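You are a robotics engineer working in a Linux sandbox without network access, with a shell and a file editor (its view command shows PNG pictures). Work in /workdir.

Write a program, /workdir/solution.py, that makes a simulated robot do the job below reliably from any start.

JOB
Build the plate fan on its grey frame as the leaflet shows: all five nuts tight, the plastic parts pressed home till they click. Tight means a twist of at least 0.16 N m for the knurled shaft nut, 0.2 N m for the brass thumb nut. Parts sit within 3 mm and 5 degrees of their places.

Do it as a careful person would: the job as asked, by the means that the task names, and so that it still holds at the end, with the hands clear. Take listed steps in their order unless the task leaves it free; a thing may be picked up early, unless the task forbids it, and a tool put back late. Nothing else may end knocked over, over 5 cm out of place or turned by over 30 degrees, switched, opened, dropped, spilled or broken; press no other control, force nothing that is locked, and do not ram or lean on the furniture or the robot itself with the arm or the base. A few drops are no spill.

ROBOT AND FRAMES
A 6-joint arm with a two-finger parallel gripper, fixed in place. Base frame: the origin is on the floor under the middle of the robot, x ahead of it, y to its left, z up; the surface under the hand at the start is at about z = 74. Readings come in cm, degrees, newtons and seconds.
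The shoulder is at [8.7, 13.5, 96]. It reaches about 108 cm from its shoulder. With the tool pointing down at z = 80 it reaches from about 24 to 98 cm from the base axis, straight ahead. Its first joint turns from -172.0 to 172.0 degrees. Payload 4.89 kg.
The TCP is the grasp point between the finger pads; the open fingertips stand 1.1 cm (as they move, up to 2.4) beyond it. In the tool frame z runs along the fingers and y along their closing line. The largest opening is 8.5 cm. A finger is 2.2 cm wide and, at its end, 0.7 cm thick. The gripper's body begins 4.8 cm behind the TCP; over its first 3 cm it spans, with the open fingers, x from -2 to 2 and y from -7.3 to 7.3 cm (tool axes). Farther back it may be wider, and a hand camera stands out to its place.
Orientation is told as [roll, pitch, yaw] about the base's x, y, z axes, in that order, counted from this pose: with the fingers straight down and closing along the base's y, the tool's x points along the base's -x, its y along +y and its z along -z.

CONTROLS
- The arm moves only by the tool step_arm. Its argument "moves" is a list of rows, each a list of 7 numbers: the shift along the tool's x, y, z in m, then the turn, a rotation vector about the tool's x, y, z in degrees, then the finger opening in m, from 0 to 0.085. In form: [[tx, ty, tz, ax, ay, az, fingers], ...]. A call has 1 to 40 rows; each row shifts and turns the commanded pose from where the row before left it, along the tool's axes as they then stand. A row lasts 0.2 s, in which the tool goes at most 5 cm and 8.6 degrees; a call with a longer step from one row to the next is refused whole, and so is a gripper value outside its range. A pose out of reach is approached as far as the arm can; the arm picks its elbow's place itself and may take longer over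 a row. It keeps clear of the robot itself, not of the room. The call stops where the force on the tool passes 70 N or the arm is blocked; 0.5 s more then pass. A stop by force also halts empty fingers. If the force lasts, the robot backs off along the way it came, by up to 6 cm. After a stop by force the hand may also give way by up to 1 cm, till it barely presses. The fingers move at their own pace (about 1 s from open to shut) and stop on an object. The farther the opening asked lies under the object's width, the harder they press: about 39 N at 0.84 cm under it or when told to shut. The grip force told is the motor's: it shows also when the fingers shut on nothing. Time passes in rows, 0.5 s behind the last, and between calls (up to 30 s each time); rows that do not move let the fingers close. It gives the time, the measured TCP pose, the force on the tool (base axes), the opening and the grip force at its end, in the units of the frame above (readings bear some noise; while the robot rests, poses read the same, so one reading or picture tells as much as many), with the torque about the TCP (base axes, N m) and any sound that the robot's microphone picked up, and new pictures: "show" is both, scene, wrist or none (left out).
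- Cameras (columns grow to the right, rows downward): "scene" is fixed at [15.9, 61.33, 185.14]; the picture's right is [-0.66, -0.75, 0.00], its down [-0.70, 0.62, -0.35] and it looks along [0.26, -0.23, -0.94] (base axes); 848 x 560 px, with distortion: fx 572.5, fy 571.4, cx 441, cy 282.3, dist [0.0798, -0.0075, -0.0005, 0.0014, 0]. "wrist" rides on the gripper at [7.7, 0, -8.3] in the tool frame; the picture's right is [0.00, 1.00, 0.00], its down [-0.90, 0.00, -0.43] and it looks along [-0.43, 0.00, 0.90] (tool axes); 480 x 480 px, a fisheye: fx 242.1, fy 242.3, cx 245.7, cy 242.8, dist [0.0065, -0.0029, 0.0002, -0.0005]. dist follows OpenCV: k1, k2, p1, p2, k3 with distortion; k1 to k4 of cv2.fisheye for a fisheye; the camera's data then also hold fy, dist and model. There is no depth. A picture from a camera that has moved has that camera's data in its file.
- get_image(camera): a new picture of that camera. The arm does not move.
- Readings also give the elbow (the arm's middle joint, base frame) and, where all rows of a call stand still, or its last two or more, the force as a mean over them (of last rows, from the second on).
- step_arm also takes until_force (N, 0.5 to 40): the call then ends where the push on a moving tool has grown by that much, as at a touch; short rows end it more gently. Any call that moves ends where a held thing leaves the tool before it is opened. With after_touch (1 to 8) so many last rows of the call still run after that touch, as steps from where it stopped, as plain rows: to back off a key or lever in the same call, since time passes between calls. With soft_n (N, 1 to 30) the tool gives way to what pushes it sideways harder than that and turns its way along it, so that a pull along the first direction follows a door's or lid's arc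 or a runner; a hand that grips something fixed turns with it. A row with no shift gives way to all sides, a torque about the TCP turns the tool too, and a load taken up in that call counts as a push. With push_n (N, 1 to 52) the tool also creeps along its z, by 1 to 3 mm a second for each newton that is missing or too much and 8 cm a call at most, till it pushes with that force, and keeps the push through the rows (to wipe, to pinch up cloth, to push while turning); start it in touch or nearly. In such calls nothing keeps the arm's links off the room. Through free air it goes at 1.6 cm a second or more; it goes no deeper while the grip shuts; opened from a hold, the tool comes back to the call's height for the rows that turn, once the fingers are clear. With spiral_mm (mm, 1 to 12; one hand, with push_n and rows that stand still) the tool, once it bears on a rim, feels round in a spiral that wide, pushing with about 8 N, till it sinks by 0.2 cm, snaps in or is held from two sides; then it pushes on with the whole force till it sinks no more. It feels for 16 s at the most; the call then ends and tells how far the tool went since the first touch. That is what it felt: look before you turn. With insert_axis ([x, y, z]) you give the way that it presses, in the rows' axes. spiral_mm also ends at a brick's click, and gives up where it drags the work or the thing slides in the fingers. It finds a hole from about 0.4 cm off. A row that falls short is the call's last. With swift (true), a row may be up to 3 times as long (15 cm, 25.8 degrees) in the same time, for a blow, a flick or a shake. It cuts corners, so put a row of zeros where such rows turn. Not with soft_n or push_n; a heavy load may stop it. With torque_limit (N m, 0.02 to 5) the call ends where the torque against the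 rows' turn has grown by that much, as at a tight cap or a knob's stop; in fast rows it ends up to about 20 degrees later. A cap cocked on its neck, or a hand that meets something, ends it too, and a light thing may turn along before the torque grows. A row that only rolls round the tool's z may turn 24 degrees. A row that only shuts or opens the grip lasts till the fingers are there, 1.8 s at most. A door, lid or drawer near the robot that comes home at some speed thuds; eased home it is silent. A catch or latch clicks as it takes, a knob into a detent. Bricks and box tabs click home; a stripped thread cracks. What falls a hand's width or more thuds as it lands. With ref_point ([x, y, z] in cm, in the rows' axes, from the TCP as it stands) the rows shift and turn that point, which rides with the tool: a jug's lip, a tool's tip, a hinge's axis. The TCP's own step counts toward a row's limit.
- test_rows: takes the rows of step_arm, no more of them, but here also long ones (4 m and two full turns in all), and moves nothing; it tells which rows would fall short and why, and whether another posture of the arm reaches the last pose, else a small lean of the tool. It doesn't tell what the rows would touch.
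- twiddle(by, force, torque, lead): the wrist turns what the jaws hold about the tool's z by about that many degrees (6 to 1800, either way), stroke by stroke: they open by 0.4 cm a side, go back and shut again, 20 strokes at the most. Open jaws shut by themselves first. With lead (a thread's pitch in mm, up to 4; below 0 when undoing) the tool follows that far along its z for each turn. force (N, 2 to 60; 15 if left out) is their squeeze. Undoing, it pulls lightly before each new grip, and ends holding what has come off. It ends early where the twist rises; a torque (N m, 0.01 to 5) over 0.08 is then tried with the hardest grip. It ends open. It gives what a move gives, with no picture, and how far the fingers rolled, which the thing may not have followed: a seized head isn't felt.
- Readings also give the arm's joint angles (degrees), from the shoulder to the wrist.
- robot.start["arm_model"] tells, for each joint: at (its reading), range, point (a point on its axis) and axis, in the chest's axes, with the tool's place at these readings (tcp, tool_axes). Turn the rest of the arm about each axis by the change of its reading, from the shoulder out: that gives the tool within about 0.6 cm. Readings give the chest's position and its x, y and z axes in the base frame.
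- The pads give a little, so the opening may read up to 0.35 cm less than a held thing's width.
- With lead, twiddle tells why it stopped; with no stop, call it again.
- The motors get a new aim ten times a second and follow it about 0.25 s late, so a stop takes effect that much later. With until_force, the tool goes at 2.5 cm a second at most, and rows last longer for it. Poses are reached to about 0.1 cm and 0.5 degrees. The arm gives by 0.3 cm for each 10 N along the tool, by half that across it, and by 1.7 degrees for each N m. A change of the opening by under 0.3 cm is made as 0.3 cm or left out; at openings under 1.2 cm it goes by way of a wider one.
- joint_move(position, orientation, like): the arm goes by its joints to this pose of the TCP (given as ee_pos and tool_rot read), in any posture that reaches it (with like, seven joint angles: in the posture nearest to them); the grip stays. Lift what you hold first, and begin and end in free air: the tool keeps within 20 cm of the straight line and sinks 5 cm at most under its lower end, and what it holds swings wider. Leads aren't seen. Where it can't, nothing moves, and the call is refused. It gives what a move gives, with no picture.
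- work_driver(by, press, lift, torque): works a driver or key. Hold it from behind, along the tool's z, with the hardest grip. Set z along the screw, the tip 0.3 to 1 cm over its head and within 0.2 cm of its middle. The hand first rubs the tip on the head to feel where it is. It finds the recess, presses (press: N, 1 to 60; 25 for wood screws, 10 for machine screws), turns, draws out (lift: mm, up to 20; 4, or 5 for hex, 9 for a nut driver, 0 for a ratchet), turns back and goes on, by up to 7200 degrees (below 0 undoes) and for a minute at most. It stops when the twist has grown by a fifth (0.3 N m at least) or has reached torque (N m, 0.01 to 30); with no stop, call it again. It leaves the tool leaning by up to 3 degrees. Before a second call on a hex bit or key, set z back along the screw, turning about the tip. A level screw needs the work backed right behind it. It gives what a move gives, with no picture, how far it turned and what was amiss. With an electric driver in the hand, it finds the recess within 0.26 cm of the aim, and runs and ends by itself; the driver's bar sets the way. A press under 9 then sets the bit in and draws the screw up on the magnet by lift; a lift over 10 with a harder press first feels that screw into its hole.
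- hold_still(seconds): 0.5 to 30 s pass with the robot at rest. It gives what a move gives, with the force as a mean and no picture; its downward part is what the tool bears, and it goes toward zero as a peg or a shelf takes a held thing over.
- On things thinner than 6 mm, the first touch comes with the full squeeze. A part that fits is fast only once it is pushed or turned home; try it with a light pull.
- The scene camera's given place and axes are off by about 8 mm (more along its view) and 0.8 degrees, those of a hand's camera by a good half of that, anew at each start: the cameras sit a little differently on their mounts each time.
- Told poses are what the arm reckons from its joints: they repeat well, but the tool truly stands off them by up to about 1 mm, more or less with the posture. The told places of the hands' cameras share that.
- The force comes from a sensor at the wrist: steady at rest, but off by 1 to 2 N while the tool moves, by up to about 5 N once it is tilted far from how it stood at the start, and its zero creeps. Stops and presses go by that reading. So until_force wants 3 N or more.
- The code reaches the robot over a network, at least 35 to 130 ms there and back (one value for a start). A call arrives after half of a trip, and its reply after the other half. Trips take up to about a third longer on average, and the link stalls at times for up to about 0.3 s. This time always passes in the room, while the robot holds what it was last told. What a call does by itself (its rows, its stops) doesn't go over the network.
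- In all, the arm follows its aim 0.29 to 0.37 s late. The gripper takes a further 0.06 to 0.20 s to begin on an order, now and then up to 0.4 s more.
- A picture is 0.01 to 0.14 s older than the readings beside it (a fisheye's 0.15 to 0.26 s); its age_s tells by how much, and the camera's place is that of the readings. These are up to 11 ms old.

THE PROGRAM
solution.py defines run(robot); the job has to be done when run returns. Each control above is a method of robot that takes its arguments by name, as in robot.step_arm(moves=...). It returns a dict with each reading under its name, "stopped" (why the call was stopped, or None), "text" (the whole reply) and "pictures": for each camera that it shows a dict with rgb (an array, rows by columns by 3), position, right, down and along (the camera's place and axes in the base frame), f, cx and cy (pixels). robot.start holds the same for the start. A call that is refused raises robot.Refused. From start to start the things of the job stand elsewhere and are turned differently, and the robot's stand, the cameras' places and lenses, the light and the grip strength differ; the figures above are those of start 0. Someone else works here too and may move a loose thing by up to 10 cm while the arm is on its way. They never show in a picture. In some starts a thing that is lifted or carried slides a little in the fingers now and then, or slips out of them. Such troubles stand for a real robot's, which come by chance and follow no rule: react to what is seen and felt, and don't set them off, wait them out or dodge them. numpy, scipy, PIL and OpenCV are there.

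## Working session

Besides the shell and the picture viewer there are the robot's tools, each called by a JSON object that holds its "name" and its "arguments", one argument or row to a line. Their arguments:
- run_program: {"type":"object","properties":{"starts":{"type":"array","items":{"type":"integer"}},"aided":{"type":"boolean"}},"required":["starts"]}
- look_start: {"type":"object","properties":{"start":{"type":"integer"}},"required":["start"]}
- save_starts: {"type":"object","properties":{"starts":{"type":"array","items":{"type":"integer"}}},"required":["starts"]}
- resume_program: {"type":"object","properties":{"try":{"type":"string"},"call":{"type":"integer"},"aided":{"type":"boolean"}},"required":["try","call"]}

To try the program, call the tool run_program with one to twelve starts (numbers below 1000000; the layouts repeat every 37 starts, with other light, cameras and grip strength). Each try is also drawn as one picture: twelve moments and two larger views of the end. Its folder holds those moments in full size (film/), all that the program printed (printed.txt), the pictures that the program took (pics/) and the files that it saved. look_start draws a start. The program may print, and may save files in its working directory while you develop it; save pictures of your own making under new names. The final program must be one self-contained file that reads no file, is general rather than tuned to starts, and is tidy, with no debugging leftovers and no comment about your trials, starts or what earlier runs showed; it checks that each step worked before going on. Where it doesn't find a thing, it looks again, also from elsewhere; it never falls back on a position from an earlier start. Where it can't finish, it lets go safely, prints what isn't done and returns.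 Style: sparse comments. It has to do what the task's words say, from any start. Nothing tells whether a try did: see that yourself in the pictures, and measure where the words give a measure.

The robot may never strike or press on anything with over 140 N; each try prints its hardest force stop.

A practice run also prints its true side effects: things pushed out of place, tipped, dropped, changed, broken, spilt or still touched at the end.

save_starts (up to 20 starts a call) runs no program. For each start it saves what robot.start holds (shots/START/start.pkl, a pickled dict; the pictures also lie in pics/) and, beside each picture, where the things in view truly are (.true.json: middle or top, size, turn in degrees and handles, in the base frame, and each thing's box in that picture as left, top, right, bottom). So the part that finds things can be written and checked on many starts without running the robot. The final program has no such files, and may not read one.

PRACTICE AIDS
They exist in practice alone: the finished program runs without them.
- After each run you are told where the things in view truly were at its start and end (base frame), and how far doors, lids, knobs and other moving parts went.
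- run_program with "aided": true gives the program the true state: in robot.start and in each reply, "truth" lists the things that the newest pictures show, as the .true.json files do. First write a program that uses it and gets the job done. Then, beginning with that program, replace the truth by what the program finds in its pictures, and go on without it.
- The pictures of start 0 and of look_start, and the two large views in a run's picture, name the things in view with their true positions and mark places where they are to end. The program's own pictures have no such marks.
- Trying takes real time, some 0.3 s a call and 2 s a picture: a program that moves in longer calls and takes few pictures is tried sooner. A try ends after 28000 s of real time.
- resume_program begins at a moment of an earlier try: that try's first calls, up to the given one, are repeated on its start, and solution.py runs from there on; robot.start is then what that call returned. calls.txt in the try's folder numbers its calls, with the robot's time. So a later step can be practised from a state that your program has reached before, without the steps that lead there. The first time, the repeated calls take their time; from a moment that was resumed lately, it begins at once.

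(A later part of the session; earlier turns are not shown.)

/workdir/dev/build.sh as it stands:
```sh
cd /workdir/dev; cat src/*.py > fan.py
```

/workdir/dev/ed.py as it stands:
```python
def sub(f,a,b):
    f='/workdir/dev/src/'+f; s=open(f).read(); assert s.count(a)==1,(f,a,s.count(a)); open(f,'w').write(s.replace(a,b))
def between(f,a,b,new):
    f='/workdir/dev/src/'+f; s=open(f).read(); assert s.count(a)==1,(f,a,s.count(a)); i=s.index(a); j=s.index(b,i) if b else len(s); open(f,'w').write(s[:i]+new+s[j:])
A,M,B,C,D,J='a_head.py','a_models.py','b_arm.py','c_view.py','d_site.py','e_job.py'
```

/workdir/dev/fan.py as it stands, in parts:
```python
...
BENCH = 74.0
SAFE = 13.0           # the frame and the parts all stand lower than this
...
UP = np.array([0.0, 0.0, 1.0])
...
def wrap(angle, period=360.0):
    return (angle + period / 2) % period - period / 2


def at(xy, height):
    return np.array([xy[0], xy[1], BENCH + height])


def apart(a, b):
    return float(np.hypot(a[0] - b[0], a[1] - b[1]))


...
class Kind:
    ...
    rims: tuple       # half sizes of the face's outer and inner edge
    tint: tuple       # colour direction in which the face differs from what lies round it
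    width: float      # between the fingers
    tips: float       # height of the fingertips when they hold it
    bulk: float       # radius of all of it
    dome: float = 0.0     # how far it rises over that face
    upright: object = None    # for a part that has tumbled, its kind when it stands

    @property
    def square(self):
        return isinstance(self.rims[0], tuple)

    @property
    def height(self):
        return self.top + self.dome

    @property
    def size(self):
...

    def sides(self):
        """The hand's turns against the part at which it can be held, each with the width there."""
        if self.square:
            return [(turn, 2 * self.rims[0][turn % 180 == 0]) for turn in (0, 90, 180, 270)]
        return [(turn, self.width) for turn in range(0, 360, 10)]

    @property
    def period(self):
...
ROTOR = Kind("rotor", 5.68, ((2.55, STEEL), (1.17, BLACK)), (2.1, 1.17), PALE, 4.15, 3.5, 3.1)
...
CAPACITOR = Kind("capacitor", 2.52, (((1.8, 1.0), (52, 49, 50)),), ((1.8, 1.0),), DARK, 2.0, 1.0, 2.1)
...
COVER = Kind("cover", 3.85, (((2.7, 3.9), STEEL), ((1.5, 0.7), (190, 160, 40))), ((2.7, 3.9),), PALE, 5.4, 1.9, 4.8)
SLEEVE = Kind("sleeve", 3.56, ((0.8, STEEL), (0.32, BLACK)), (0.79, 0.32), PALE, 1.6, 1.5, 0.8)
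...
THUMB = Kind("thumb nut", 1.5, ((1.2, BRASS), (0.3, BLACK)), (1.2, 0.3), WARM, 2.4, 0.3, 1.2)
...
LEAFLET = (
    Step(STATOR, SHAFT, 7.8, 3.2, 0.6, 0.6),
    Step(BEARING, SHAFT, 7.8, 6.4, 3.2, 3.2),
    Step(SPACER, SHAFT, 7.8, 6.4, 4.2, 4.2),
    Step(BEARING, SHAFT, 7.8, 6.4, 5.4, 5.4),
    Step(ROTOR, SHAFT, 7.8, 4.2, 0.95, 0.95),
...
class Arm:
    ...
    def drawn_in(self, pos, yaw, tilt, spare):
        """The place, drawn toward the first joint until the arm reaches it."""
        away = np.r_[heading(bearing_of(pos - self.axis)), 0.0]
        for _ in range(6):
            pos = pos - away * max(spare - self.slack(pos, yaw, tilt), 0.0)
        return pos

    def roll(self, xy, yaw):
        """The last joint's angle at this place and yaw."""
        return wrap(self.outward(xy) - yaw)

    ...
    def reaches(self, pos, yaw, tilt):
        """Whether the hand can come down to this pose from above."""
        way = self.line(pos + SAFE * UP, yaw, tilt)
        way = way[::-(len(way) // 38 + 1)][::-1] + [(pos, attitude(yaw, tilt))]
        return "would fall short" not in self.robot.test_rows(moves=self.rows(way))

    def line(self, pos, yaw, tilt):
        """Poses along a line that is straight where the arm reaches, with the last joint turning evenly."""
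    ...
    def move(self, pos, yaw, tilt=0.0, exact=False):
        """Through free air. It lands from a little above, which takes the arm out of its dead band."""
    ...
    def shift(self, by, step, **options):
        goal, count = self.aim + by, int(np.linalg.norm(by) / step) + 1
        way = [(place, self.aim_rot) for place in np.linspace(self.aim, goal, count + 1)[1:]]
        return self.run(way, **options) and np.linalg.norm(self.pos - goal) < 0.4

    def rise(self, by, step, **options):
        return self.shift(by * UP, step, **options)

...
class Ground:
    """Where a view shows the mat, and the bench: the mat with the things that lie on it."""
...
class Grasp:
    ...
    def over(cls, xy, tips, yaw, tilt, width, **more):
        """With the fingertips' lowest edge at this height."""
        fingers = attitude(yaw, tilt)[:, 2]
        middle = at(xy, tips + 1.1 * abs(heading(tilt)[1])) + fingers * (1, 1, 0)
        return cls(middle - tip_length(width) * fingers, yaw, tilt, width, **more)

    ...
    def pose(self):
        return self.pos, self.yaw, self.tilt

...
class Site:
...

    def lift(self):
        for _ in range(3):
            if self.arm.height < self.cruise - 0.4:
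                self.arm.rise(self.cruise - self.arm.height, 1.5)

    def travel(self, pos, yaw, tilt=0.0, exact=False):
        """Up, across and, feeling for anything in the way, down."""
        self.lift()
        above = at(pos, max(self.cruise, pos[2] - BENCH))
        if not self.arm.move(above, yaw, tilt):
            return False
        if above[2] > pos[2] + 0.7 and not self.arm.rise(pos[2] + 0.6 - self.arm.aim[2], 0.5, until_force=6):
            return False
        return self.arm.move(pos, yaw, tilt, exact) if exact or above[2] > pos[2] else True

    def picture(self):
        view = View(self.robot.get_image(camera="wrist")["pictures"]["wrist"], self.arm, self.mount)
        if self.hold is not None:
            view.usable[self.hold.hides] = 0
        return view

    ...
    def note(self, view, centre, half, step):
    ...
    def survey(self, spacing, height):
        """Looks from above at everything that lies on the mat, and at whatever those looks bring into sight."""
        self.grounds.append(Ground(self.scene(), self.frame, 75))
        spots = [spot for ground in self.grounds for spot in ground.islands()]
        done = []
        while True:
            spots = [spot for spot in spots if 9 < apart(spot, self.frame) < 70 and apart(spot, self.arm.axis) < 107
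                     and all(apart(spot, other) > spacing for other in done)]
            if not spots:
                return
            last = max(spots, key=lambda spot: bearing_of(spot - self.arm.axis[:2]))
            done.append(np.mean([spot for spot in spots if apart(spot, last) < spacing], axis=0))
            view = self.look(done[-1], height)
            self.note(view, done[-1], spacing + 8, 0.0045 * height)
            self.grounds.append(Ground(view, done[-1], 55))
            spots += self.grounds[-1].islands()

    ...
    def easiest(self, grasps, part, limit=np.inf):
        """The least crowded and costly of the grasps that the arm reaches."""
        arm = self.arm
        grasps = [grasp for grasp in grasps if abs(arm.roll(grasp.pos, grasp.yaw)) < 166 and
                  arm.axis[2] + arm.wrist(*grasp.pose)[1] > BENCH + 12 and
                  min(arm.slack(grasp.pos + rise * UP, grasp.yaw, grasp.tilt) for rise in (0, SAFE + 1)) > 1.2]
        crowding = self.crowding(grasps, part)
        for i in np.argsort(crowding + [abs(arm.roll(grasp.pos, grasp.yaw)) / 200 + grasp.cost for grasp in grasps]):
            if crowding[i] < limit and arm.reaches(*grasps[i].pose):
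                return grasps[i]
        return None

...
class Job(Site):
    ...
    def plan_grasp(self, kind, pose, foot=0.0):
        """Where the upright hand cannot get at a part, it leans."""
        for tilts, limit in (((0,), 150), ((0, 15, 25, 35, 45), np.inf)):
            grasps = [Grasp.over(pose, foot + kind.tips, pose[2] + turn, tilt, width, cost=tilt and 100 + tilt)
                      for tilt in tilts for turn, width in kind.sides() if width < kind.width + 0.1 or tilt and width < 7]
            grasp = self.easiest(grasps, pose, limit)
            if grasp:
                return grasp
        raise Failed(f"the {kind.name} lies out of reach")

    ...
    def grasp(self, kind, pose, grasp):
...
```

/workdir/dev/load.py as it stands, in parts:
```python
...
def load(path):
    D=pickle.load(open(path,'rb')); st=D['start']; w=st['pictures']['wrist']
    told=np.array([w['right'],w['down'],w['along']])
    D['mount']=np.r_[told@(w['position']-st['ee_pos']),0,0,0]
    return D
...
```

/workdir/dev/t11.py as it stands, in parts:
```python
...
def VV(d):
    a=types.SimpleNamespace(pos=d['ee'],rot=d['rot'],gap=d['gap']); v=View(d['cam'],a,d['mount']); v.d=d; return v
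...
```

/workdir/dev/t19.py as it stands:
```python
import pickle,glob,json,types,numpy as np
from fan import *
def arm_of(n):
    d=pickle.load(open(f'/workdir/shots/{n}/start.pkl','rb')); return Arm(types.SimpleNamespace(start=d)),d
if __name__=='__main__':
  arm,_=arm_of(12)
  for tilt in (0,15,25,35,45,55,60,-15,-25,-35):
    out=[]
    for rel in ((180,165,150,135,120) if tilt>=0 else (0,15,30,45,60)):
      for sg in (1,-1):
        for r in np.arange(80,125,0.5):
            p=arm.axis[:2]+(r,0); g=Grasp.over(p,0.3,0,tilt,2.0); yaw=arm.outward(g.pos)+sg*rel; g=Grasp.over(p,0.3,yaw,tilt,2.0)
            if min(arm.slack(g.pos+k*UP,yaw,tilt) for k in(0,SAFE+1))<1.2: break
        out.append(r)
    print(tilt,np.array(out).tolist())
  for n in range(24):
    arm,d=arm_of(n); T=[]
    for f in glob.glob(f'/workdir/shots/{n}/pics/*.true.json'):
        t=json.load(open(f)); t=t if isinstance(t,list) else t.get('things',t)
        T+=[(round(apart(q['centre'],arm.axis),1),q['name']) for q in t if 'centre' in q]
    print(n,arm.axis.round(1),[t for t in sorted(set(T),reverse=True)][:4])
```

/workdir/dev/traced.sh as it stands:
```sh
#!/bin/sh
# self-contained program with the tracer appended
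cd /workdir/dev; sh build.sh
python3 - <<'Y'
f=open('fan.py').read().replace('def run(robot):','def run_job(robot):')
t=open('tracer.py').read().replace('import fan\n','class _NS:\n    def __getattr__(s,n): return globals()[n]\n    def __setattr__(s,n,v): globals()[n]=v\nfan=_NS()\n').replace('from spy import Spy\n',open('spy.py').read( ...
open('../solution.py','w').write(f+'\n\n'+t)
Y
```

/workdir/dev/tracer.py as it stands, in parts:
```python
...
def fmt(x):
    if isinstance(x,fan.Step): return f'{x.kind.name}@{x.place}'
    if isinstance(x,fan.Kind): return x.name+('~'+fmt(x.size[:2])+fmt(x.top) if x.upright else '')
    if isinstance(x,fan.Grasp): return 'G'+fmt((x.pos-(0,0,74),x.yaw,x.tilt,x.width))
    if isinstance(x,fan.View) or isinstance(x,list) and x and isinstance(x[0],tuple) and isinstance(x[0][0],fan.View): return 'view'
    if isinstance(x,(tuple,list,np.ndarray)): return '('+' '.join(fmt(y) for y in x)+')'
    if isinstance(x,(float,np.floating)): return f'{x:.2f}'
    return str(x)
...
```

```bash
cd /workdir/dev; cat > e3.py <<'X'
from ed import *
between(M,"    def sides(self):","    @property\n    def period",'''    def sides(self):
        """The hand's turns against the part at which it can be held, each with the width there and how far askew it is."""
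        if self.square:
            return [(turn + skew, 2 * self.rims[0][turn % 180 == 0], abs(skew)) for turn in (0, 90, 180, 270) for skew in (0, 10, -10)]
        return [(turn, self.width, 0) for turn in range(0, 360, 10)]

''')
between(J,"        for tilts, limit in (((0,), 150)","            grasp = self.easiest(grasps, pose, limit)",'''        for tilts, limit in (((0,), 150), ((0, 15, 25, 35, 45, 55), np.inf)):
            grasps = [Grasp.over(pose, foot + kind.tips, pose[2] + turn, tilt, width, cost=tilt and 90 + tilt + 3 * skew + 5 * width)
                      for tilt in tilts for turn, width, skew in kind.sides()
                      if (width + skew / 10 < 8 if tilt else width < kind.width + 0.1 and not skew)]
''')
sub(D,"abs(arm.roll(grasp.pos, grasp.yaw)) < 166 and","abs(arm.roll(grasp.pos, grasp.yaw)) < 170 and")
sub(D,"for rise in (0, SAFE + 1)) > 1.2]","for rise in (0, 5 if grasp.tilt else SAFE + 1)) > 1.2]")
sub(D,"apart(spot, self.arm.axis) < 107","apart(spot, self.arm.axis) < 111")
between(D,"    def lift(self):","    def picture(self):",'''    def lift(self):
        arm = self.arm
        for _ in range(3):
            if arm.height < self.cruise - 0.4:
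                arm.shift(arm.drawn_in(at(arm.aim, self.cruise), arm.yaw, arm.tilt, 0.5) - arm.aim, 1.5)

    def travel(self, pos, yaw, tilt=0.0, exact=False):
        """Up, across and, feeling for anything in the way, down."""
        arm = self.arm
        self.lift()
        above = arm.drawn_in(at(pos, max(self.cruise, pos[2] - BENCH)), yaw, tilt, 0.5)
        if not arm.move(above, yaw, tilt):
            return False
        if above[2] > pos[2] + 0.7 and not arm.shift(pos + 0.6 * UP - arm.aim, 0.5, until_force=6):
            return False
        return arm.move(pos, yaw, tilt, exact) if exact or above[2] > pos[2] else True

''')
sub(B,"way = self.line(pos + SAFE * UP, yaw, tilt)","way = self.line(self.drawn_in(pos + SAFE * UP, yaw, tilt, 0.5), yaw, tilt)")
X
python3 e3.py; sh build.sh; grep -n "sides()" fan.py; grep -h "would fall short\|short" ../runs/024*/log.txt | grep -v test | head -5; grep -h "grasp .*tilt [1-9]" ../runs/02[26]*/events.txt | awk '{print $3,$(NF-3)}' | sort | uniq -c
```

```text
1202:                      for tilt in tilts for turn, width, skew in kind.sides()
      1 bearing 45
      1 capacitor 15
      1 cover 25
      5 guard 15
      1 guard 25
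      4 sleeve 15
      3 sleeve 25
      1 spacer 35
      3 thumb 15
      2 thumb 25
      1 thumb 26
      2 thumb 35
```

```bash
cd /workdir/dev; cat > t20.py <<'X'
from t11 import *
from t19 import arm_of
import traceback
def job_of(n,d):
    arm,st=arm_of(n%37); j=Job.__new__(Job); j.arm=arm; j.robot=types.SimpleNamespace(test_rows=lambda moves:''); arm.robot=j.robot
    j.frame=d['frame']; j.hold=None; j.fitted=list(LEAFLET[:d['n']]); j.loose=[]; j.grounds=[]; j.upset={s.kind for s in LEAFLET}; return j
from tracer import fmt
for r in ('026_start49','026_start57','026_start52'):
    f=sorted(glob.glob(f'/workdir/runs/{r}/p*_locate.pkl'))[-1]; d=pickle.load(open(f,'rb')); v=VV(d); j=job_of(int(r[9:]),d)
    fs=j.note(v,v.pos[:2],13,0.1); print(r,[(fmt(q.kind),fmt(q.pose),round(q.likeness,2)) for q in fs if not q.kind.upright or q.kind.upright in(SLEEVE,ROTOR)])
j.grounds=[Ground(v,v.pos[:2],55)]; j.upset=set()
for kind,pose in [(CAPACITOR,(46.14,90.36,y)) for y in (139.8,150,160,130)]+[(SLEEVE,(64.3,87.3,0)),(SLEEVE,(66,90,0)),(COVER,(46,88,140)),(COVER,(46,88,50)),(THUMB,(65,89,0))]:
    try: g=j.plan_grasp(kind,np.array(pose)); print(kind.name,pose,round(apart(pose,j.arm.axis),1),fmt(g),round(j.arm.roll(g.pos,g.yaw)),round(wrap(g.yaw-pose[2],90)))
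    except Failed as e: print(kind.name,pose,round(apart(pose,j.arm.axis),1),e)
X
python3 t20.py 2>&1 | tail -16 | cut -c1-600; python3 -m pyflakes fan.py 2>&1 | head
```

```text
026_start49 [('rotor', '(58.21 24.90 0.00)', 0.96), ('rotor', '(58.61 13.30 0.00)', 0.62), ('shaft nut', '(51.21 19.80 0.00)', 0.96), ('capacitor', '(65.91 14.90 0.00)', 0.66), ('rotor~(5.79 5.79)6.20', '(58.25 24.86 45.00)', 0.5)]
026_start57 [('thumb nut', '(37.70 65.76 0.00)', 0.93), ('sleeve', '(41.70 54.76 0.00)', 0.94), ('sleeve', '(40.10 45.66 0.00)', 0.87), ('sleeve~(1.99 1.76)2.60', '(39.96 45.14 90.00)', 0.5), ('sleeve~(1.76 1.69)3.07', '(41.68 54.75 90.00)', 0.5)]
026_start52 [('thumb nut', '(45.13 80.25 0.00)', 0.94), ('capacitor', '(46.13 90.35 136.00)', 0.96)]
capacitor (46.14, 90.36, 139.8) 98.9 G((45.72 90.01 3.53) 219.80 25 3.60) -161 -10
capacitor (46.14, 90.36, 150) 98.9 G((45.95 89.85 3.53) 250.00 25 3.60) 168 10
capacitor (46.14, 90.36, 160) 98.9 G((45.95 89.85 3.53) 250.00 25 3.60) 168 0
capacitor (46.14, 90.36, 130) 98.9 G((45.72 90.01 3.53) 220.00 25 3.60) -162 0
sleeve (64.3, 87.3, 0) 105.0 G((63.80 86.43 3.99) 240.00 45 1.60) 169 -30
sleeve (66, 90, 0) 108.2 the sleeve lies out of reach
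cover (46, 88, 140) 96.7 G((45.68 87.73 4.18) 220 25 5.40) -162 -10
cover (46, 88, 50) 96.7 G((46.46 87.46 4.09) 310 45 5.40) 107 -10
thumb nut (65, 89, 0) 106.8 the thumb nut lies out of reach
python3.13: No module named pyflakes
```

```bash
cd /workdir/dev; cat > e4.py <<'X'
from ed import *
sub(D,"for rise in (0, 5 if grasp.tilt else SAFE + 1)) > 1.2]","for rise in (0, SAFE + 1)) > (0.5 if grasp.tilt > 50 else 1.2)]")
between(D,"    def lift(self):","    def picture(self):",'''    def lift(self):
        for _ in range(3):
            if self.arm.height < self.cruise - 0.4:
                self.arm.rise(self.cruise - self.arm.height, 1.5)

    def travel(self, pos, yaw, tilt=0.0, exact=False):
        """Up, across and, feeling for anything in the way, down."""
        self.lift()
        above = at(pos, max(self.cruise, pos[2] - BENCH))
        if not self.arm.move(above, yaw, tilt):
            return False
        if above[2] > pos[2] + 0.7 and not self.arm.rise(pos[2] + 0.6 - self.arm.aim[2], 0.5, until_force=6):
            return False
        return self.arm.move(pos, yaw, tilt, exact) if exact or above[2] > pos[2] else True

''')
sub(B,"way = self.line(self.drawn_in(pos + SAFE * UP, yaw, tilt, 0.5), yaw, tilt)","way = self.line(pos + SAFE * UP, yaw, tilt)")
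X
python3 e4.py; sh traced.sh; python3 t20.py 2>&1 | tail -5 | cut -c1-200; rm -rf ../runs/025_start*/p0*.pkl ../runs/01*/p*.pkl
```

```text
sleeve (64.3, 87.3, 0) 105.0 G((63.80 86.43 3.99) 240.00 45 1.60) 169 -30
sleeve (66, 90, 0) 108.2 the sleeve lies out of reach
cover (46, 88, 140) 96.7 G((45.68 87.73 4.18) 220 25 5.40) -162 -10
cover (46, 88, 50) 96.7 G((46.46 87.46 4.09) 310 45 5.40) 107 -10
thumb nut (65, 89, 0) 106.8 the thumb nut lies out of reach
```

```bash
cd /workdir/dev; python3 - <<'X'
from ed import *
sub(D,"(0.5 if grasp.tilt > 50 else 1.2)","(0.5 if grasp.tilt > 40 else 1.2)")
sub(J,"(0, 15, 25, 35, 45, 55)","(0, 15, 25, 35, 45)")
X
sh traced.sh; python3 t20.py 2>&1 | tail -5 | cut -c1-200
```

```text
sleeve (64.3, 87.3, 0) 105.0 G((63.43 86.80 3.99) 210.00 45 1.60) -161 30
sleeve (66, 90, 0) 108.2 the sleeve lies out of reach
cover (46, 88, 140) 96.7 G((45.68 87.73 4.18) 220 25 5.40) -162 -10
cover (46, 88, 50) 96.7 G((46.46 87.46 4.09) 310 45 5.40) 107 -10
thumb nut (65, 89, 0) 106.8 G((64.51 88.15 2.76) 240 45 2.40) 169 -30
```

{"name": "run_program", "arguments": {
  "starts": [49,50,51,52,53,54,55,56,57,58,59,60],
  "aided": true
}}

```text
start 49: the program ran to its end; ended at 3218 s after 1227 calls; force stops 0; side effects: none; picture: runs/028_start49/film.png
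truly, at the start (base frame, cm): plate fan frame middle [66.0, 48.9, 79.5], turned -90.0 degrees; small stator middle [49.5, 11.7, 75.2], turned -124.0 degrees; sealed bearing middle [47.3, 64.9, 74.5], turned -65.0 degrees; sealed bearing middle [45.9, 41.7, 74.5], turned 112.0 degrees; brass spacer middle [80.5, 48.2, 74.6], turned 110.0 degrees; small rotor middle [58.2, 24.8, 76.9], turned -91.0 degrees; guard sleeve middle [46.1, 73.2, 75.8], turned -3.0 degrees; guard sleeve middle [51.3, 90.4, 75.8], turned 119.0 degrees; guard sleeve middle [50.1, 85.6, 75.8], turned -155.0 degrees; guard sleeve middle [54.5, 84.5, 75.8], turned -88.0 degrees; small wire guard middle [66.6, 74.2, 76.5], turned -88.0 degrees; knurled shaft nut middle [51.2, 19.7, 74.8], turned -127.0 degrees; blue impeller middle [73.1, 25.4, 75.6], turned -79.0 degrees; white nose cap middle [59.0, 10.0, 75.0], turned 160.0 degrees; terminal block middle [45.2, 29.1, 75.1], turned 11.0 degrees; small capacitor middle [50.7, 52.8, 75.3], turned 173.0 degrees
truly, at the end (base frame, cm): plate fan frame middle [64.9, 45.7, 79.5], turned -89.0 degrees; small rotor middle [64.8, 48.7, 77.8], turned -101.0 degrees; guard sleeve middle [57.1, 40.6, 81.4], turned -141.0 degrees; guard sleeve middle [73.1, 41.0, 81.4], turned 171.0 degrees; guard sleeve middle [72.7, 57.0, 81.4], turned -123.0 degrees; guard sleeve middle [56.6, 56.6, 81.4], turned 4.0 degrees; small wire guard middle [64.9, 48.8, 82.5], turned 2.0 degrees; blue impeller middle [64.8, 48.5, 79.1], turned -89.0 degrees; white nose cap middle [64.8, 48.7, 81.7], turned 161.0 degrees; terminal cover middle [65.2, 35.8, 76.4], turned -89.0 degrees; brass thumb nut middle [56.7, 56.5, 84.3], turned -6.0 degrees; brass thumb nut middle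 [73.1, 41.0, 84.3], turned -170.0 degrees; brass thumb nut middle [57.1, 40.6, 84.3], turned -69.0 degrees; brass thumb nut middle [72.7, 57.0, 84.3], turned -120.0 degrees; plate fan leaflet middle [97.3, 48.9, 87.3], turned -79.0 degrees
The fan is built.
real 3692s

start 50: the program ran to its end; ended at 3013 s after 1114 calls; force stops 0; side effects: none; picture: runs/028_start50/film.png
truly, at the start (base frame, cm): plate fan frame middle [62.6, 29.8, 79.5], turned -89.0 degrees; small stator middle [43.6, -3.8, 75.2], turned -60.0 degrees; sealed bearing middle [76.8, 28.1, 74.5], turned 15.0 degrees; sealed bearing middle [45.8, 28.7, 74.5], turned -96.0 degrees; brass spacer middle [47.8, 66.5, 74.6], turned -40.0 degrees; small rotor middle [52.7, -9.5, 76.9], turned -100.0 degrees; guard sleeve middle [38.6, 57.4, 75.8], turned 1.0 degrees; guard sleeve middle [50.8, 47.1, 75.8], turned 140.0 degrees; guard sleeve middle [55.3, 69.7, 75.8], turned -74.0 degrees; guard sleeve middle [49.7, 57.7, 75.8], turned 179.0 degrees; small wire guard middle [65.2, 54.6, 76.5], turned -92.0 degrees; knurled shaft nut middle [47.4, 5.6, 74.8], turned -67.0 degrees; blue impeller middle [61.9, 7.3, 75.6], turned -85.0 degrees; white nose cap middle [62.7, -6.8, 75.0], turned 130.0 degrees; terminal block middle [40.8, 28.2, 75.1], turned -128.0 degrees; small capacitor middle [43.3, 20.4, 75.3], turned 122.0 degrees
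truly, at the end (base frame, cm): plate fan frame middle [62.5, 29.8, 79.5], turned -89.0 degrees; small rotor middle [62.5, 32.9, 77.8], turned -70.0 degrees; guard sleeve middle [70.4, 41.0, 81.4], turned -179.0 degrees; guard sleeve middle [70.6, 25.0, 81.4], turned 170.0 degrees; guard sleeve middle [54.6, 24.9, 81.4], turned -124.0 degrees; guard sleeve middle [54.5, 40.9, 81.4], turned 140.0 degrees; small wire guard middle [62.5, 32.9, 82.5], turned -89.0 degrees; blue impeller middle [62.6, 32.8, 79.1], turned -75.0 degrees; white nose cap middle [62.5, 32.9, 81.7], turned 151.0 degrees; terminal cover middle [62.6, 19.9, 76.4], turned 90.0 degrees; brass thumb nut middle [54.6, 24.9, 84.3], turned 142.0 degrees; brass thumb nut middle [70.6, 25.0, 84.3], turned 76.0 degrees; brass thumb nut middle [70.4, 41.0, 84.3], turned -118.0 degrees; brass thumb nut middle [54.4, 40.9, 84.3], turned 75.0 degrees; plate fan leaflet middle [91.2, 34.4, 87.3], turned -93.0 degrees
The fan is built.
real 3691s

start 51: the program ran to its end; ended at 2537 s after 919 calls; force stops 0; side effects: none; picture: runs/028_start51/film.png
truly, at the start (base frame, cm): plate fan frame middle [64.3, -47.8, 79.5], turned -134.0 degrees; small stator middle [51.5, -24.8, 75.2], turned 110.0 degrees; sealed bearing middle [48.2, -40.0, 74.5], turned 37.0 degrees; sealed bearing middle [40.0, -47.7, 74.5], turned -61.0 degrees; brass spacer middle [67.6, -10.1, 74.6], turned 115.0 degrees; small rotor middle [34.3, -55.1, 76.9], turned 174.0 degrees; guard sleeve middle [77.4, -5.4, 75.8], turned -148.0 degrees; guard sleeve middle [83.4, -4.8, 75.8], turned -111.0 degrees; guard sleeve middle [93.4, -1.0, 75.8], turned -30.0 degrees; guard sleeve middle [65.6,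 -26.9, 75.8], turned -173.0 degrees; small wire guard middle [85.6, -22.2, 76.5], turned 133.0 degrees; knurled shaft nut middle [44.3, -43.3, 74.8], turned -65.0 degrees; blue impeller middle [49.8, -67.0, 75.6], turned -133.0 degrees; white nose cap middle [36.0, -72.1, 75.0], turned 136.0 degrees; terminal block middle [41.1, -59.4, 75.1], turned -105.0 degrees; small capacitor middle [78.8, -37.4, 75.3], turned 24.0 degrees
truly, at the end (base frame, cm): plate fan frame middle [64.3, -47.6, 79.5], turned -134.0 degrees; small rotor middle [66.4, -45.4, 77.8], turned -140.0 degrees; guard sleeve middle [55.1, -45.5, 81.4], turned 57.0 degrees; guard sleeve middle [66.5, -56.6, 81.4], turned -125.0 degrees; guard sleeve middle [66.3, -34.1, 81.4], turned -64.0 degrees; guard sleeve middle [77.8, -45.3, 81.4], turned -168.0 degrees; small wire guard middle [66.5, -45.4, 82.5], turned 136.0 degrees; blue impeller middle [66.4, -45.6, 79.1], turned -107.0 degrees; white nose cap middle [66.4, -45.4, 81.8], turned 171.0 degrees; terminal cover middle [57.4, -54.7, 76.4], turned -135.0 degrees; brass thumb nut middle [66.3, -34.1, 84.3], turned -72.0 degrees; brass thumb nut middle [77.8, -45.3, 84.3], turned -106.0 degrees; brass thumb nut middle [66.6, -56.7, 84.3], turned 148.0 degrees; brass thumb nut middle [55.1, -45.5, 84.3], turned -162.0 degrees; plate fan leaflet middle [82.6, -68.6, 87.3], turned -151.0 degrees
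The fan is built.
real 3174s

start 52: the program ran to its end; ended at 2632 s after 967 calls; force stops 0; side effects: none; picture: runs/028_start52/film.png
truly, at the start (base frame, cm): plate fan frame middle [54.5, 39.8, 79.5], turned -90.0 degrees; small stator middle [37.8, 14.6, 75.2], turned -155.0 degrees; sealed bearing middle [37.0, 53.7, 74.5], turned 69.0 degrees; sealed bearing middle [35.1, 23.6, 74.5], turned -43.0 degrees; brass spacer middle [38.5, 63.8, 74.6], turned -128.0 degrees; small rotor middle [44.3, 4.0, 76.9], turned -66.0 degrees; guard sleeve middle [37.8, 47.8, 75.8], turned -163.0 degrees; guard sleeve middle [39.4, 68.9, 75.8], turned -6.0 degrees; guard sleeve middle [39.6, 74.0, 75.8], turned -175.0 degrees; guard sleeve middle [44.9, 66.0, 75.8], turned -78.0 degrees; small wire guard middle [59.1, 68.5, 76.5], turned -73.0 degrees; knurled shaft nut middle [39.7, 32.4, 74.8], turned 91.0 degrees; blue impeller middle [64.5, 12.1, 75.6], turned -94.0 degrees; white nose cap middle [60.9, -10.1, 75.0], turned -158.0 degrees; terminal block middle [45.2, 15.6, 75.1], turned 127.0 degrees; small capacitor middle [46.2, 90.4, 75.3], turned -40.0 degrees
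truly, at the end (base frame, cm): plate fan frame middle [54.3, 39.3, 79.5], turned -91.0 degrees; small rotor middle [54.4, 42.4, 77.8], turned -87.0 degrees; guard sleeve middle [46.5, 50.5, 81.4], turned -67.0 degrees; guard sleeve middle [62.2, 34.3, 81.4], turned 124.0 degrees; guard sleeve middle [46.2, 34.5, 81.4], turned -129.0 degrees; small wire guard middle [54.4, 42.4, 82.5], turned -91.0 degrees; blue impeller middle [54.4, 42.3, 79.1], turned -95.0 degrees; white nose cap middle [54.4, 42.4, 81.7], turned -139.0 degrees; terminal cover middle [54.1, 29.4, 76.4], turned -91.0 degrees; brass thumb nut middle [62.5, 50.3, 84.3], turned 97.0 degrees; brass thumb nut middle [62.2, 34.3, 84.3], turned 32.0 degrees; brass thumb nut middle [46.2, 34.5, 84.3], turned 14.0 degrees; brass thumb nut middle [46.5, 50.5, 84.3], turned -76.0 degrees; plate fan leaflet middle [85.7, 40.6, 87.3], turned -90.0 degrees
The fan is built.
real 3450s

start 53: the program ran to its end; ended at 2710 s after 982 calls; force stops 0; side effects: none; picture: runs/028_start53/film.png
truly, at the start (base frame, cm): plate fan frame middle [55.2, 33.7, 79.5], turned -91.0 degrees; small stator middle [47.5, 6.9, 75.2], turned 88.0 degrees; sealed bearing middle [46.6, 57.5, 74.5], turned -66.0 degrees; sealed bearing middle [44.6, 14.9, 74.5], turned 169.0 degrees; brass spacer middle [32.4, 44.2, 74.6], turned -170.0 degrees; small rotor middle [38.9, -4.3, 76.9], turned -86.0 degrees; guard sleeve middle [68.7, 44.3, 75.8], turned -49.0 degrees; guard sleeve middle [39.0, 23.7, 75.8], turned -19.0 degrees; guard sleeve middle [36.2, 67.0, 75.8], turned 45.0 degrees; guard sleeve middle [50.9, 65.2, 75.8], turned 86.0 degrees; small wire guard middle [66.9, 59.7, 76.5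], turned 7.0 degrees; knurled shaft nut middle [39.5, 17.2, 74.8], turned 67.0 degrees; blue impeller middle [59.8, 7.6, 75.6], turned -93.0 degrees; white nose cap middle [74.3, -13.0, 75.0], turned -34.0 degrees; terminal block middle [71.6, 17.8, 75.1], turned -158.0 degrees; small capacitor middle [45.3, 66.9, 75.3], turned 70.0 degrees
truly, at the end (base frame, cm): plate fan frame middle [55.2, 33.8, 79.5], turned -91.0 degrees; small rotor middle [55.3, 36.9, 77.8], turned 74.0 degrees; guard sleeve middle [47.2, 29.0, 81.4], turned 121.0 degrees; guard sleeve middle [63.3, 44.9, 81.4], turned -130.0 degrees; guard sleeve middle [63.2, 28.8, 81.4], turned -125.0 degrees; guard sleeve middle [47.3, 45.0, 81.4], turned 35.0 degrees; small wire guard middle [55.2, 36.9, 82.5], turned -1.0 degrees; blue impeller middle [55.3, 36.8, 79.1], turned -84.0 degrees; white nose cap middle [55.3, 36.9, 81.7], turned -14.0 degrees; terminal cover middle [55.1, 23.9, 76.4], turned 89.0 degrees; brass thumb nut middle [63.3, 44.8, 84.3], turned -14.0 degrees; brass thumb nut middle [63.1, 28.8, 84.3], turned -81.0 degrees; brass thumb nut middle [47.3, 45.0, 84.3], turned -60.0 degrees; brass thumb nut middle [47.1, 29.0, 84.3], turned 157.0 degrees; plate fan leaflet middle [85.8, 26.6, 87.3], turned -91.0 degrees
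The fan is built.
real 3481s

start 54: the program ran to its end; ended at 2992 s after 1153 calls; force stops 0; side effects: none; picture: runs/028_start54/film.png
truly, at the start (base frame, cm): plate fan frame middle [56.1, 39.6, 79.5], turned -98.0 degrees; small stator middle [32.3, 16.2, 75.2], turned -3.0 degrees; sealed bearing middle [28.3, 40.2, 74.5], turned 6.0 degrees; sealed bearing middle [39.8, 28.1, 74.5], turned 144.0 degrees; brass spacer middle [41.0, 38.9, 74.6], turned -176.0 degrees; small rotor middle [36.5, -6.7, 76.9], turned -177.0 degrees; guard sleeve middle [39.6, 22.4, 75.8], turned 67.0 degrees; guard sleeve middle [37.6, 66.4, 75.8], turned 148.0 degrees; guard sleeve middle [47.2, 81.1, 75.8], turned 27.0 degrees; guard sleeve middle [32.6, 39.0, 75.8], turned -177.0 degrees; small wire guard middle [49.9, 66.0, 76.5], turned -85.0 degrees; knurled shaft nut middle [40.0, 44.7, 74.8], turned 152.0 degrees; blue impeller middle [52.8, 16.0, 75.6], turned -91.0 degrees; white nose cap middle [56.1, 3.6, 75.0], turned -71.0 degrees; terminal block middle [48.1, 0.4, 75.1], turned 10.0 degrees; small capacitor middle [42.0, 90.6, 75.3], turned 126.0 degrees
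truly, at the end (base frame, cm): plate fan frame middle [56.0, 39.6, 79.5], turned -98.0 degrees; small rotor middle [56.4, 42.7, 77.8], turned -115.0 degrees; guard sleeve middle [49.6, 51.7, 81.4], turned 169.0 degrees; guard sleeve middle [65.4, 49.6, 81.4], turned 131.0 degrees; guard sleeve middle [47.5, 35.8, 81.4], turned 74.0 degrees; guard sleeve middle [63.2, 33.7, 81.4], turned 85.0 degrees; small wire guard middle [56.4, 42.7, 82.5], turned -97.0 degrees; blue impeller middle [56.4, 42.6, 79.1], turned -98.0 degrees; white nose cap middle [56.5, 42.7, 81.8], turned -64.0 degrees; terminal cover middle [54.7, 29.8, 76.4], turned -97.0 degrees; brass thumb nut middle [65.4, 49.6, 84.3], turned 159.0 degrees; brass thumb nut middle [49.5, 51.7, 84.3], turned -13.0 degrees; brass thumb nut middle [63.3, 33.7, 84.3], turned 9.0 degrees; brass thumb nut middle [47.4, 35.8, 84.3], turned -31.0 degrees; plate fan leaflet middle [85.8, 35.0, 87.3], turned -74.0 degrees
The fan is built.
real 3692s

start 55: the program ran to its end; ended at 3218 s after 1283 calls; force stops 0; side effects: none; picture: runs/028_start55/film.png
truly, at the start (base frame, cm): plate fan frame middle [55.2, 33.8, 79.5], turned -97.0 degrees; small stator middle [46.6, 3.7, 75.2], turned -4.0 degrees; sealed bearing middle [40.0, 41.5, 74.5], turned 123.0 degrees; sealed bearing middle [37.3, 14.6, 74.5], turned 84.0 degrees; brass spacer middle [72.0, 41.0, 74.6], turned 33.0 degrees; small rotor middle [36.5, 3.5, 76.9], turned -9.0 degrees; guard sleeve middle [35.2, 63.9, 75.8], turned 125.0 degrees; guard sleeve middle [41.3, 70.3, 75.8], turned 174.0 degrees; guard sleeve middle [68.9, 73.5, 75.8], turned -33.0 degrees; guard sleeve middle [43.0, 51.6, 75.8], turned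 168.0 degrees; small wire guard middle [59.3, 60.8, 76.5], turned -88.0 degrees; knurled shaft nut middle [37.0, 33.0, 74.8], turned -108.0 degrees; blue impeller middle [61.4, 7.3, 75.6], turned -101.0 degrees; white nose cap middle [54.9, -9.6, 75.0], turned -73.0 degrees; terminal block middle [44.3, 11.1, 75.1], turned -51.0 degrees; small capacitor middle [35.8, 25.1, 75.3], turned 124.0 degrees
truly, at the end (base frame, cm): plate fan frame middle [55.2, 33.8, 79.5], turned -97.0 degrees; small rotor middle [55.6, 36.9, 77.8], turned 50.0 degrees; guard sleeve middle [46.7, 29.9, 81.4], turned -42.0 degrees; guard sleeve middle [48.6, 45.7, 81.4], turned 117.0 degrees; guard sleeve middle [64.5, 43.8, 81.4], turned 88.0 degrees; guard sleeve middle [62.5, 28.0, 81.4], turned 81.0 degrees; small wire guard middle [55.6, 36.9, 82.5], turned -97.0 degrees; blue impeller middle [55.6, 36.8, 79.1], turned -98.0 degrees; white nose cap middle [55.6, 36.9, 81.7], turned -50.0 degrees; terminal cover middle [54.0, 24.0, 76.4], turned -97.0 degrees; brass thumb nut middle [64.5, 43.9, 84.3], turned -79.0 degrees; brass thumb nut middle [62.6, 28.0, 84.3], turned 97.0 degrees; brass thumb nut middle [48.6, 45.8, 84.3], turned 106.0 degrees; brass thumb nut middle [46.7, 29.9, 84.3], turned 178.0 degrees; plate fan leaflet middle [90.4, 33.8, 87.3], turned -106.0 degrees
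The fan is built.
real 3673s

start 56: the program ran to its end; ended at 3624 s after 1378 calls; force stops 0; side effects: none; picture: runs/028_start56/film.png
truly, at the start (base frame, cm): plate fan frame middle [53.9, 50.8, 79.5], turned -94.0 degrees; small stator middle [51.1, -1.2, 75.2], turned 148.0 degrees; sealed bearing middle [35.3, 94.1, 74.5], turned 112.0 degrees; sealed bearing middle [37.5, 71.8, 74.5], turned 18.0 degrees; brass spacer middle [73.2, 50.1, 74.6], turned 66.0 degrees; small rotor middle [47.2, 19.2, 76.9], turned -91.0 degrees; guard sleeve middle [33.7, 44.2, 75.8], turned -149.0 degrees; guard sleeve middle [64.3, 87.3, 75.8], turned -86.0 degrees; guard sleeve middle [39.1, 65.0, 75.8], turned -101.0 degrees; guard sleeve middle [44.9, 70.6, 75.8], turned -75.0 degrees; small wire guard middle [58.5, 75.0, 76.5], turned -90.0 degrees; knurled shaft nut middle [37.1, 18.7, 74.8], turned 28.0 degrees; blue impeller middle [65.7, 24.7, 75.6], turned -91.0 degrees; white nose cap middle [44.4, 30.6, 75.0], turned -172.0 degrees; terminal block middle [54.7, 8.2, 75.1], turned -157.0 degrees; small capacitor middle [51.3, 90.5, 75.3], turned 17.0 degrees
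truly, at the end (base frame, cm): plate fan frame middle [53.9, 50.8, 79.5], turned -94.0 degrees; small rotor middle [54.2, 53.9, 77.8], turned -135.0 degrees; guard sleeve middle [61.5, 45.3, 81.4], turned 18.0 degrees; guard sleeve middle [45.6, 46.5, 81.4], turned -15.0 degrees; guard sleeve middle [62.7, 61.4, 81.4], turned 144.0 degrees; guard sleeve middle [46.8, 62.5, 81.4], turned -39.0 degrees; small wire guard middle [54.1, 53.8, 82.5], turned -4.0 degrees; blue impeller middle [54.1, 53.8, 79.1], turned -106.0 degrees; white nose cap middle [54.2, 53.9, 81.7], turned 114.0 degrees; terminal cover middle [53.2, 40.9, 76.4], turned 86.0 degrees; brass thumb nut middle [62.7, 61.3, 84.3], turned -150.0 degrees; brass thumb nut middle [45.6, 46.5, 84.3], turned -69.0 degrees; brass thumb nut middle [61.5, 45.3, 84.3], turned -147.0 degrees; brass thumb nut middle [46.7, 62.4, 84.3], turned 118.0 degrees; plate fan leaflet middle [90.4, 58.5, 87.3], turned -97.0 degrees
The fan is built.
real 3983s

start 57: the program ran to its end; ended at 1138 s after 443 calls; force stops 0; side effects: pf impeller is still touched; picture: runs/028_start57/film.png
truly, at the start (base frame, cm): plate fan frame middle [55.6, 40.4, 79.5], turned -96.0 degrees; small stator middle [48.5, 19.6, 75.2], turned 87.0 degrees; sealed bearing middle [42.6, 75.4, 74.5], turned -58.0 degrees; sealed bearing middle [73.1, 35.8, 74.5], turned 36.0 degrees; brass spacer middle [38.8, 30.4, 74.6], turned 104.0 degrees; small rotor middle [56.6, -6.2, 76.9], turned 140.0 degrees; guard sleeve middle [40.0, 45.7, 75.8], turned 59.0 degrees; guard sleeve middle [52.4, 87.7, 75.8], turned 67.0 degrees; guard sleeve middle [41.7, 54.8, 75.8], turned -116.0 degrees; guard sleeve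 middle [58.9, 71.6, 75.8], turned -59.0 degrees; small wire guard middle [75.1, 66.9, 76.5], turned 92.0 degrees; knurled shaft nut middle [52.8, 8.6, 74.8], turned -149.0 degrees; blue impeller middle [65.0, 14.8, 75.6], turned -93.0 degrees; white nose cap middle [43.4, 7.2, 75.0], turned -133.0 degrees; terminal block middle [51.9, 2.3, 75.1], turned -62.0 degrees; small capacitor middle [39.9, 38.3, 75.3], turned -17.0 degrees
truly, at the end (base frame, cm): plate fan frame middle [91.2, 3.3, 105.0], turned 63.0 degrees; small rotor middle [89.7, 0.5, 103.6], turned -58.0 degrees; guard sleeve middle [40.0, 45.7, 75.8], turned 59.0 degrees; guard sleeve middle [52.4, 87.7, 75.8], turned 67.0 degrees; guard sleeve middle [41.7, 54.8, 75.8], turned -116.0 degrees; guard sleeve middle [58.9, 71.6, 75.8], turned -59.0 degrees; small wire guard middle [75.1, 66.9, 76.5], turned 92.0 degrees; knurled shaft nut middle [89.9, 0.5, 106.7], turned -31.0 degrees; blue impeller middle [89.8, 0.6, 104.9], turned 49.0 degrees; white nose cap middle [43.4, 7.2, 75.0], turned -133.0 degrees; terminal block middle [51.9, 2.3, 75.1], turned -62.0 degrees; small capacitor middle [39.9, 38.3, 75.3], turned -17.0 degrees; terminal cover middle [74.7, 0.3, 75.9], turned 130.0 degrees; brass thumb nut middle [44.1, 83.3, 74.8], turned 81.0 degrees; brass thumb nut middle [52.0, 71.9, 74.8], turned -88.0 degrees; brass thumb nut middle [37.7, 65.8, 74.8], turned 76.0 degrees
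Stopped: the frame was not found. Not fitted: nose cap, terminal block, capacitor, cover, sleeve, sleeve, sleeve, sleeve, guard, thumb nut, thumb nut, thumb nut, thumb nut.
real 1485s

start 58: the program ran to its end; ended at 3481 s after 1317 calls; force stops 0; side effects: none; picture: runs/028_start58/film.png
truly, at the start (base frame, cm): plate fan frame middle [57.8, 40.9, 79.5], turned -171.0 degrees; small stator middle [35.5, 29.6, 75.2], turned -169.0 degrees; sealed bearing middle [48.0, 56.4, 74.5], turned -15.0 degrees; sealed bearing middle [33.7, 16.1, 74.5], turned 3.0 degrees; brass spacer middle [32.5, 43.6, 74.6], turned -71.0 degrees; small rotor middle [45.6, 21.8, 76.9], turned -12.0 degrees; guard sleeve middle [35.4, 58.1, 75.8], turned 99.0 degrees; guard sleeve middle [64.6, 58.9, 75.8], turned 42.0 degrees; guard sleeve middle [42.0, 60.1, 75.8], turned 91.0 degrees; guard sleeve middle [73.1, 58.8, 75.8], turned 68.0 degrees; small wire guard middle [63.3, 81.6, 76.5], turned -7.0 degrees; knurled shaft nut middle [43.7, 14.5, 74.8], turned -29.0 degrees; blue impeller middle [62.6, 18.6, 75.6], turned -91.0 degrees; white nose cap middle [43.2, 5.1, 75.0], turned 55.0 degrees; terminal block middle [50.3, 8.6, 75.1], turned 137.0 degrees; small capacitor middle [41.3, 64.8, 75.3], turned 89.0 degrees
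truly, at the end (base frame, cm): plate fan frame middle [57.7, 40.9, 79.5], turned -171.0 degrees; small rotor middle [60.8, 41.3, 77.8], turned -13.0 degrees; guard sleeve middle [51.6, 48.1, 81.4], turned -63.0 degrees; guard sleeve middle [69.9, 34.6, 81.4], turned 1.0 degrees; guard sleeve middle [67.5, 50.4, 81.4], turned 40.0 degrees; guard sleeve middle [54.1, 32.2, 81.4], turned -71.0 degrees; small wire guard middle [60.7, 41.3, 82.5], turned 99.0 degrees; blue impeller middle [60.7, 41.2, 79.1], turned -93.0 degrees; white nose cap middle [60.8, 41.3, 81.7], turned 24.0 degrees; terminal cover middle [47.9, 39.4, 76.4], turned -172.0 degrees; brass thumb nut middle [54.0, 32.2, 84.3], turned 21.0 degrees; brass thumb nut middle [67.4, 50.4, 84.3], turned 36.0 degrees; brass thumb nut middle [51.6, 48.0, 84.3], turned 118.0 degrees; brass thumb nut middle [69.8, 34.6, 84.3], turned 8.0 degrees; plate fan leaflet middle [85.7, 33.4, 87.3], turned -90.0 degrees
The fan is built.
real 3777s

start 59: the program ran to its end; ended at 3109 s after 1203 calls; force stops 0; side effects: none; picture: runs/028_start59/film.png
truly, at the start (base frame, cm): plate fan frame middle [50.9, 34.0, 79.5], turned -92.0 degrees; small stator middle [32.8, 17.9, 75.2], turned -157.0 degrees; sealed bearing middle [33.6, 63.1, 74.5], turned -105.0 degrees; sealed bearing middle [34.9, 1.0, 74.5], turned -162.0 degrees; brass spacer middle [28.6, 55.0, 74.6], turned -99.0 degrees; small rotor middle [44.4, -5.1, 76.9], turned -179.0 degrees; guard sleeve middle [29.5, 35.1, 75.8], turned -73.0 degrees; guard sleeve middle [30.2, 75.3, 75.8], turned -77.0 degrees; guard sleeve middle [69.4, 47.4, 75.8], turned 130.0 degrees; guard sleeve middle [31.5, 80.7, 75.8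], turned 175.0 degrees; small wire guard middle [55.3, 68.0, 76.5], turned -139.0 degrees; knurled shaft nut middle [41.0, 5.9, 74.8], turned -99.0 degrees; blue impeller middle [56.6, 11.0, 75.6], turned -85.0 degrees; white nose cap middle [40.6, -14.3, 75.0], turned 113.0 degrees; terminal block middle [29.0, 11.3, 75.1], turned -90.0 degrees; small capacitor middle [66.1, 33.5, 75.3], turned 166.0 degrees
truly, at the end (base frame, cm): plate fan frame middle [50.8, 34.1, 79.5], turned -91.0 degrees; small rotor middle [50.9, 37.2, 77.8], turned -151.0 degrees; guard sleeve middle [42.7, 29.4, 81.4], turned -135.0 degrees; guard sleeve middle [58.7, 29.0, 81.4], turned -158.0 degrees; guard sleeve middle [43.1, 45.3, 81.4], turned 147.0 degrees; guard sleeve middle [59.1, 45.0, 81.4], turned -151.0 degrees; small wire guard middle [50.9, 37.2, 82.5], turned 179.0 degrees; blue impeller middle [50.9, 37.0, 79.1], turned -87.0 degrees; white nose cap middle [50.9, 37.2, 81.7], turned 148.0 degrees; terminal cover middle [50.5, 24.2, 76.4], turned 89.0 degrees; brass thumb nut middle [58.7, 29.0, 84.3], turned 108.0 degrees; brass thumb nut middle [59.1, 45.0, 84.3], turned -115.0 degrees; brass thumb nut middle [43.1, 45.4, 84.3], turned 72.0 degrees; brass thumb nut middle [42.7, 29.4, 84.3], turned -67.0 degrees; plate fan leaflet middle [83.5, 25.8, 87.3], turned -86.0 degrees
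The fan is built.
real 3593s

start 60: the program ran to its end; ended at 3502 s after 1417 calls; force stops 0; side effects: none; picture: runs/028_start60/film.png
truly, at the start (base frame, cm): plate fan frame middle [52.8, 38.3, 79.5], turned -84.0 degrees; small stator middle [39.1, 15.1, 75.2], turned 23.0 degrees; sealed bearing middle [28.9, 32.0, 74.5], turned 172.0 degrees; sealed bearing middle [36.1, 51.7, 74.5], turned 167.0 degrees; brass spacer middle [32.8, 15.3, 74.6], turned 89.0 degrees; small rotor middle [36.3, 1.8, 76.9], turned -55.0 degrees; guard sleeve middle [52.4, 85.3, 75.8], turned -106.0 degrees; guard sleeve middle [37.8, 63.1, 75.8], turned -12.0 degrees; guard sleeve middle [32.3, 74.4, 75.8], turned 178.0 degrees; guard sleeve middle [29.2, 86.2, 75.8], turned -145.0 degrees; small wire guard middle [62.0, 70.5, 76.5], turned 177.0 degrees; knurled shaft nut middle [36.6, 31.0, 74.8], turned -82.0 degrees; blue impeller middle [54.1, 11.8, 75.6], turned -90.0 degrees; white nose cap middle [47.9, -0.7, 75.0], turned 89.0 degrees; terminal block middle [29.2, 25.7, 75.1], turned -49.0 degrees; small capacitor middle [32.2, 43.0, 75.3], turned 131.0 degrees
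truly, at the end (base frame, cm): plate fan frame middle [52.6, 38.3, 79.5], turned -84.0 degrees; small rotor middle [52.3, 41.4, 77.8], turned -19.0 degrees; guard sleeve middle [59.4, 50.2, 81.4], turned -16.0 degrees; guard sleeve middle [61.2, 34.3, 81.4], turned -55.0 degrees; guard sleeve middle [45.3, 32.5, 81.4], turned 44.0 degrees; guard sleeve middle [43.5, 48.5, 81.4], turned -121.0 degrees; small wire guard middle [52.3, 41.4, 82.5], turned -84.0 degrees; blue impeller middle [52.3, 41.3, 79.1], turned -84.0 degrees; white nose cap middle [52.3, 41.4, 81.7], turned 115.0 degrees; terminal cover middle [53.7, 28.5, 76.4], turned -84.0 degrees; brass thumb nut middle [61.1, 34.3, 84.3], turned 120.0 degrees; brass thumb nut middle [59.4, 50.2, 84.3], turned -177.0 degrees; brass thumb nut middle [43.5, 48.5, 84.3], turned -80.0 degrees; brass thumb nut middle [45.2, 32.6, 84.3], turned -80.0 degrees; plate fan leaflet middle [83.9, 31.2, 87.3], turned -83.0 degrees
The fan is built.
real 3863s
```

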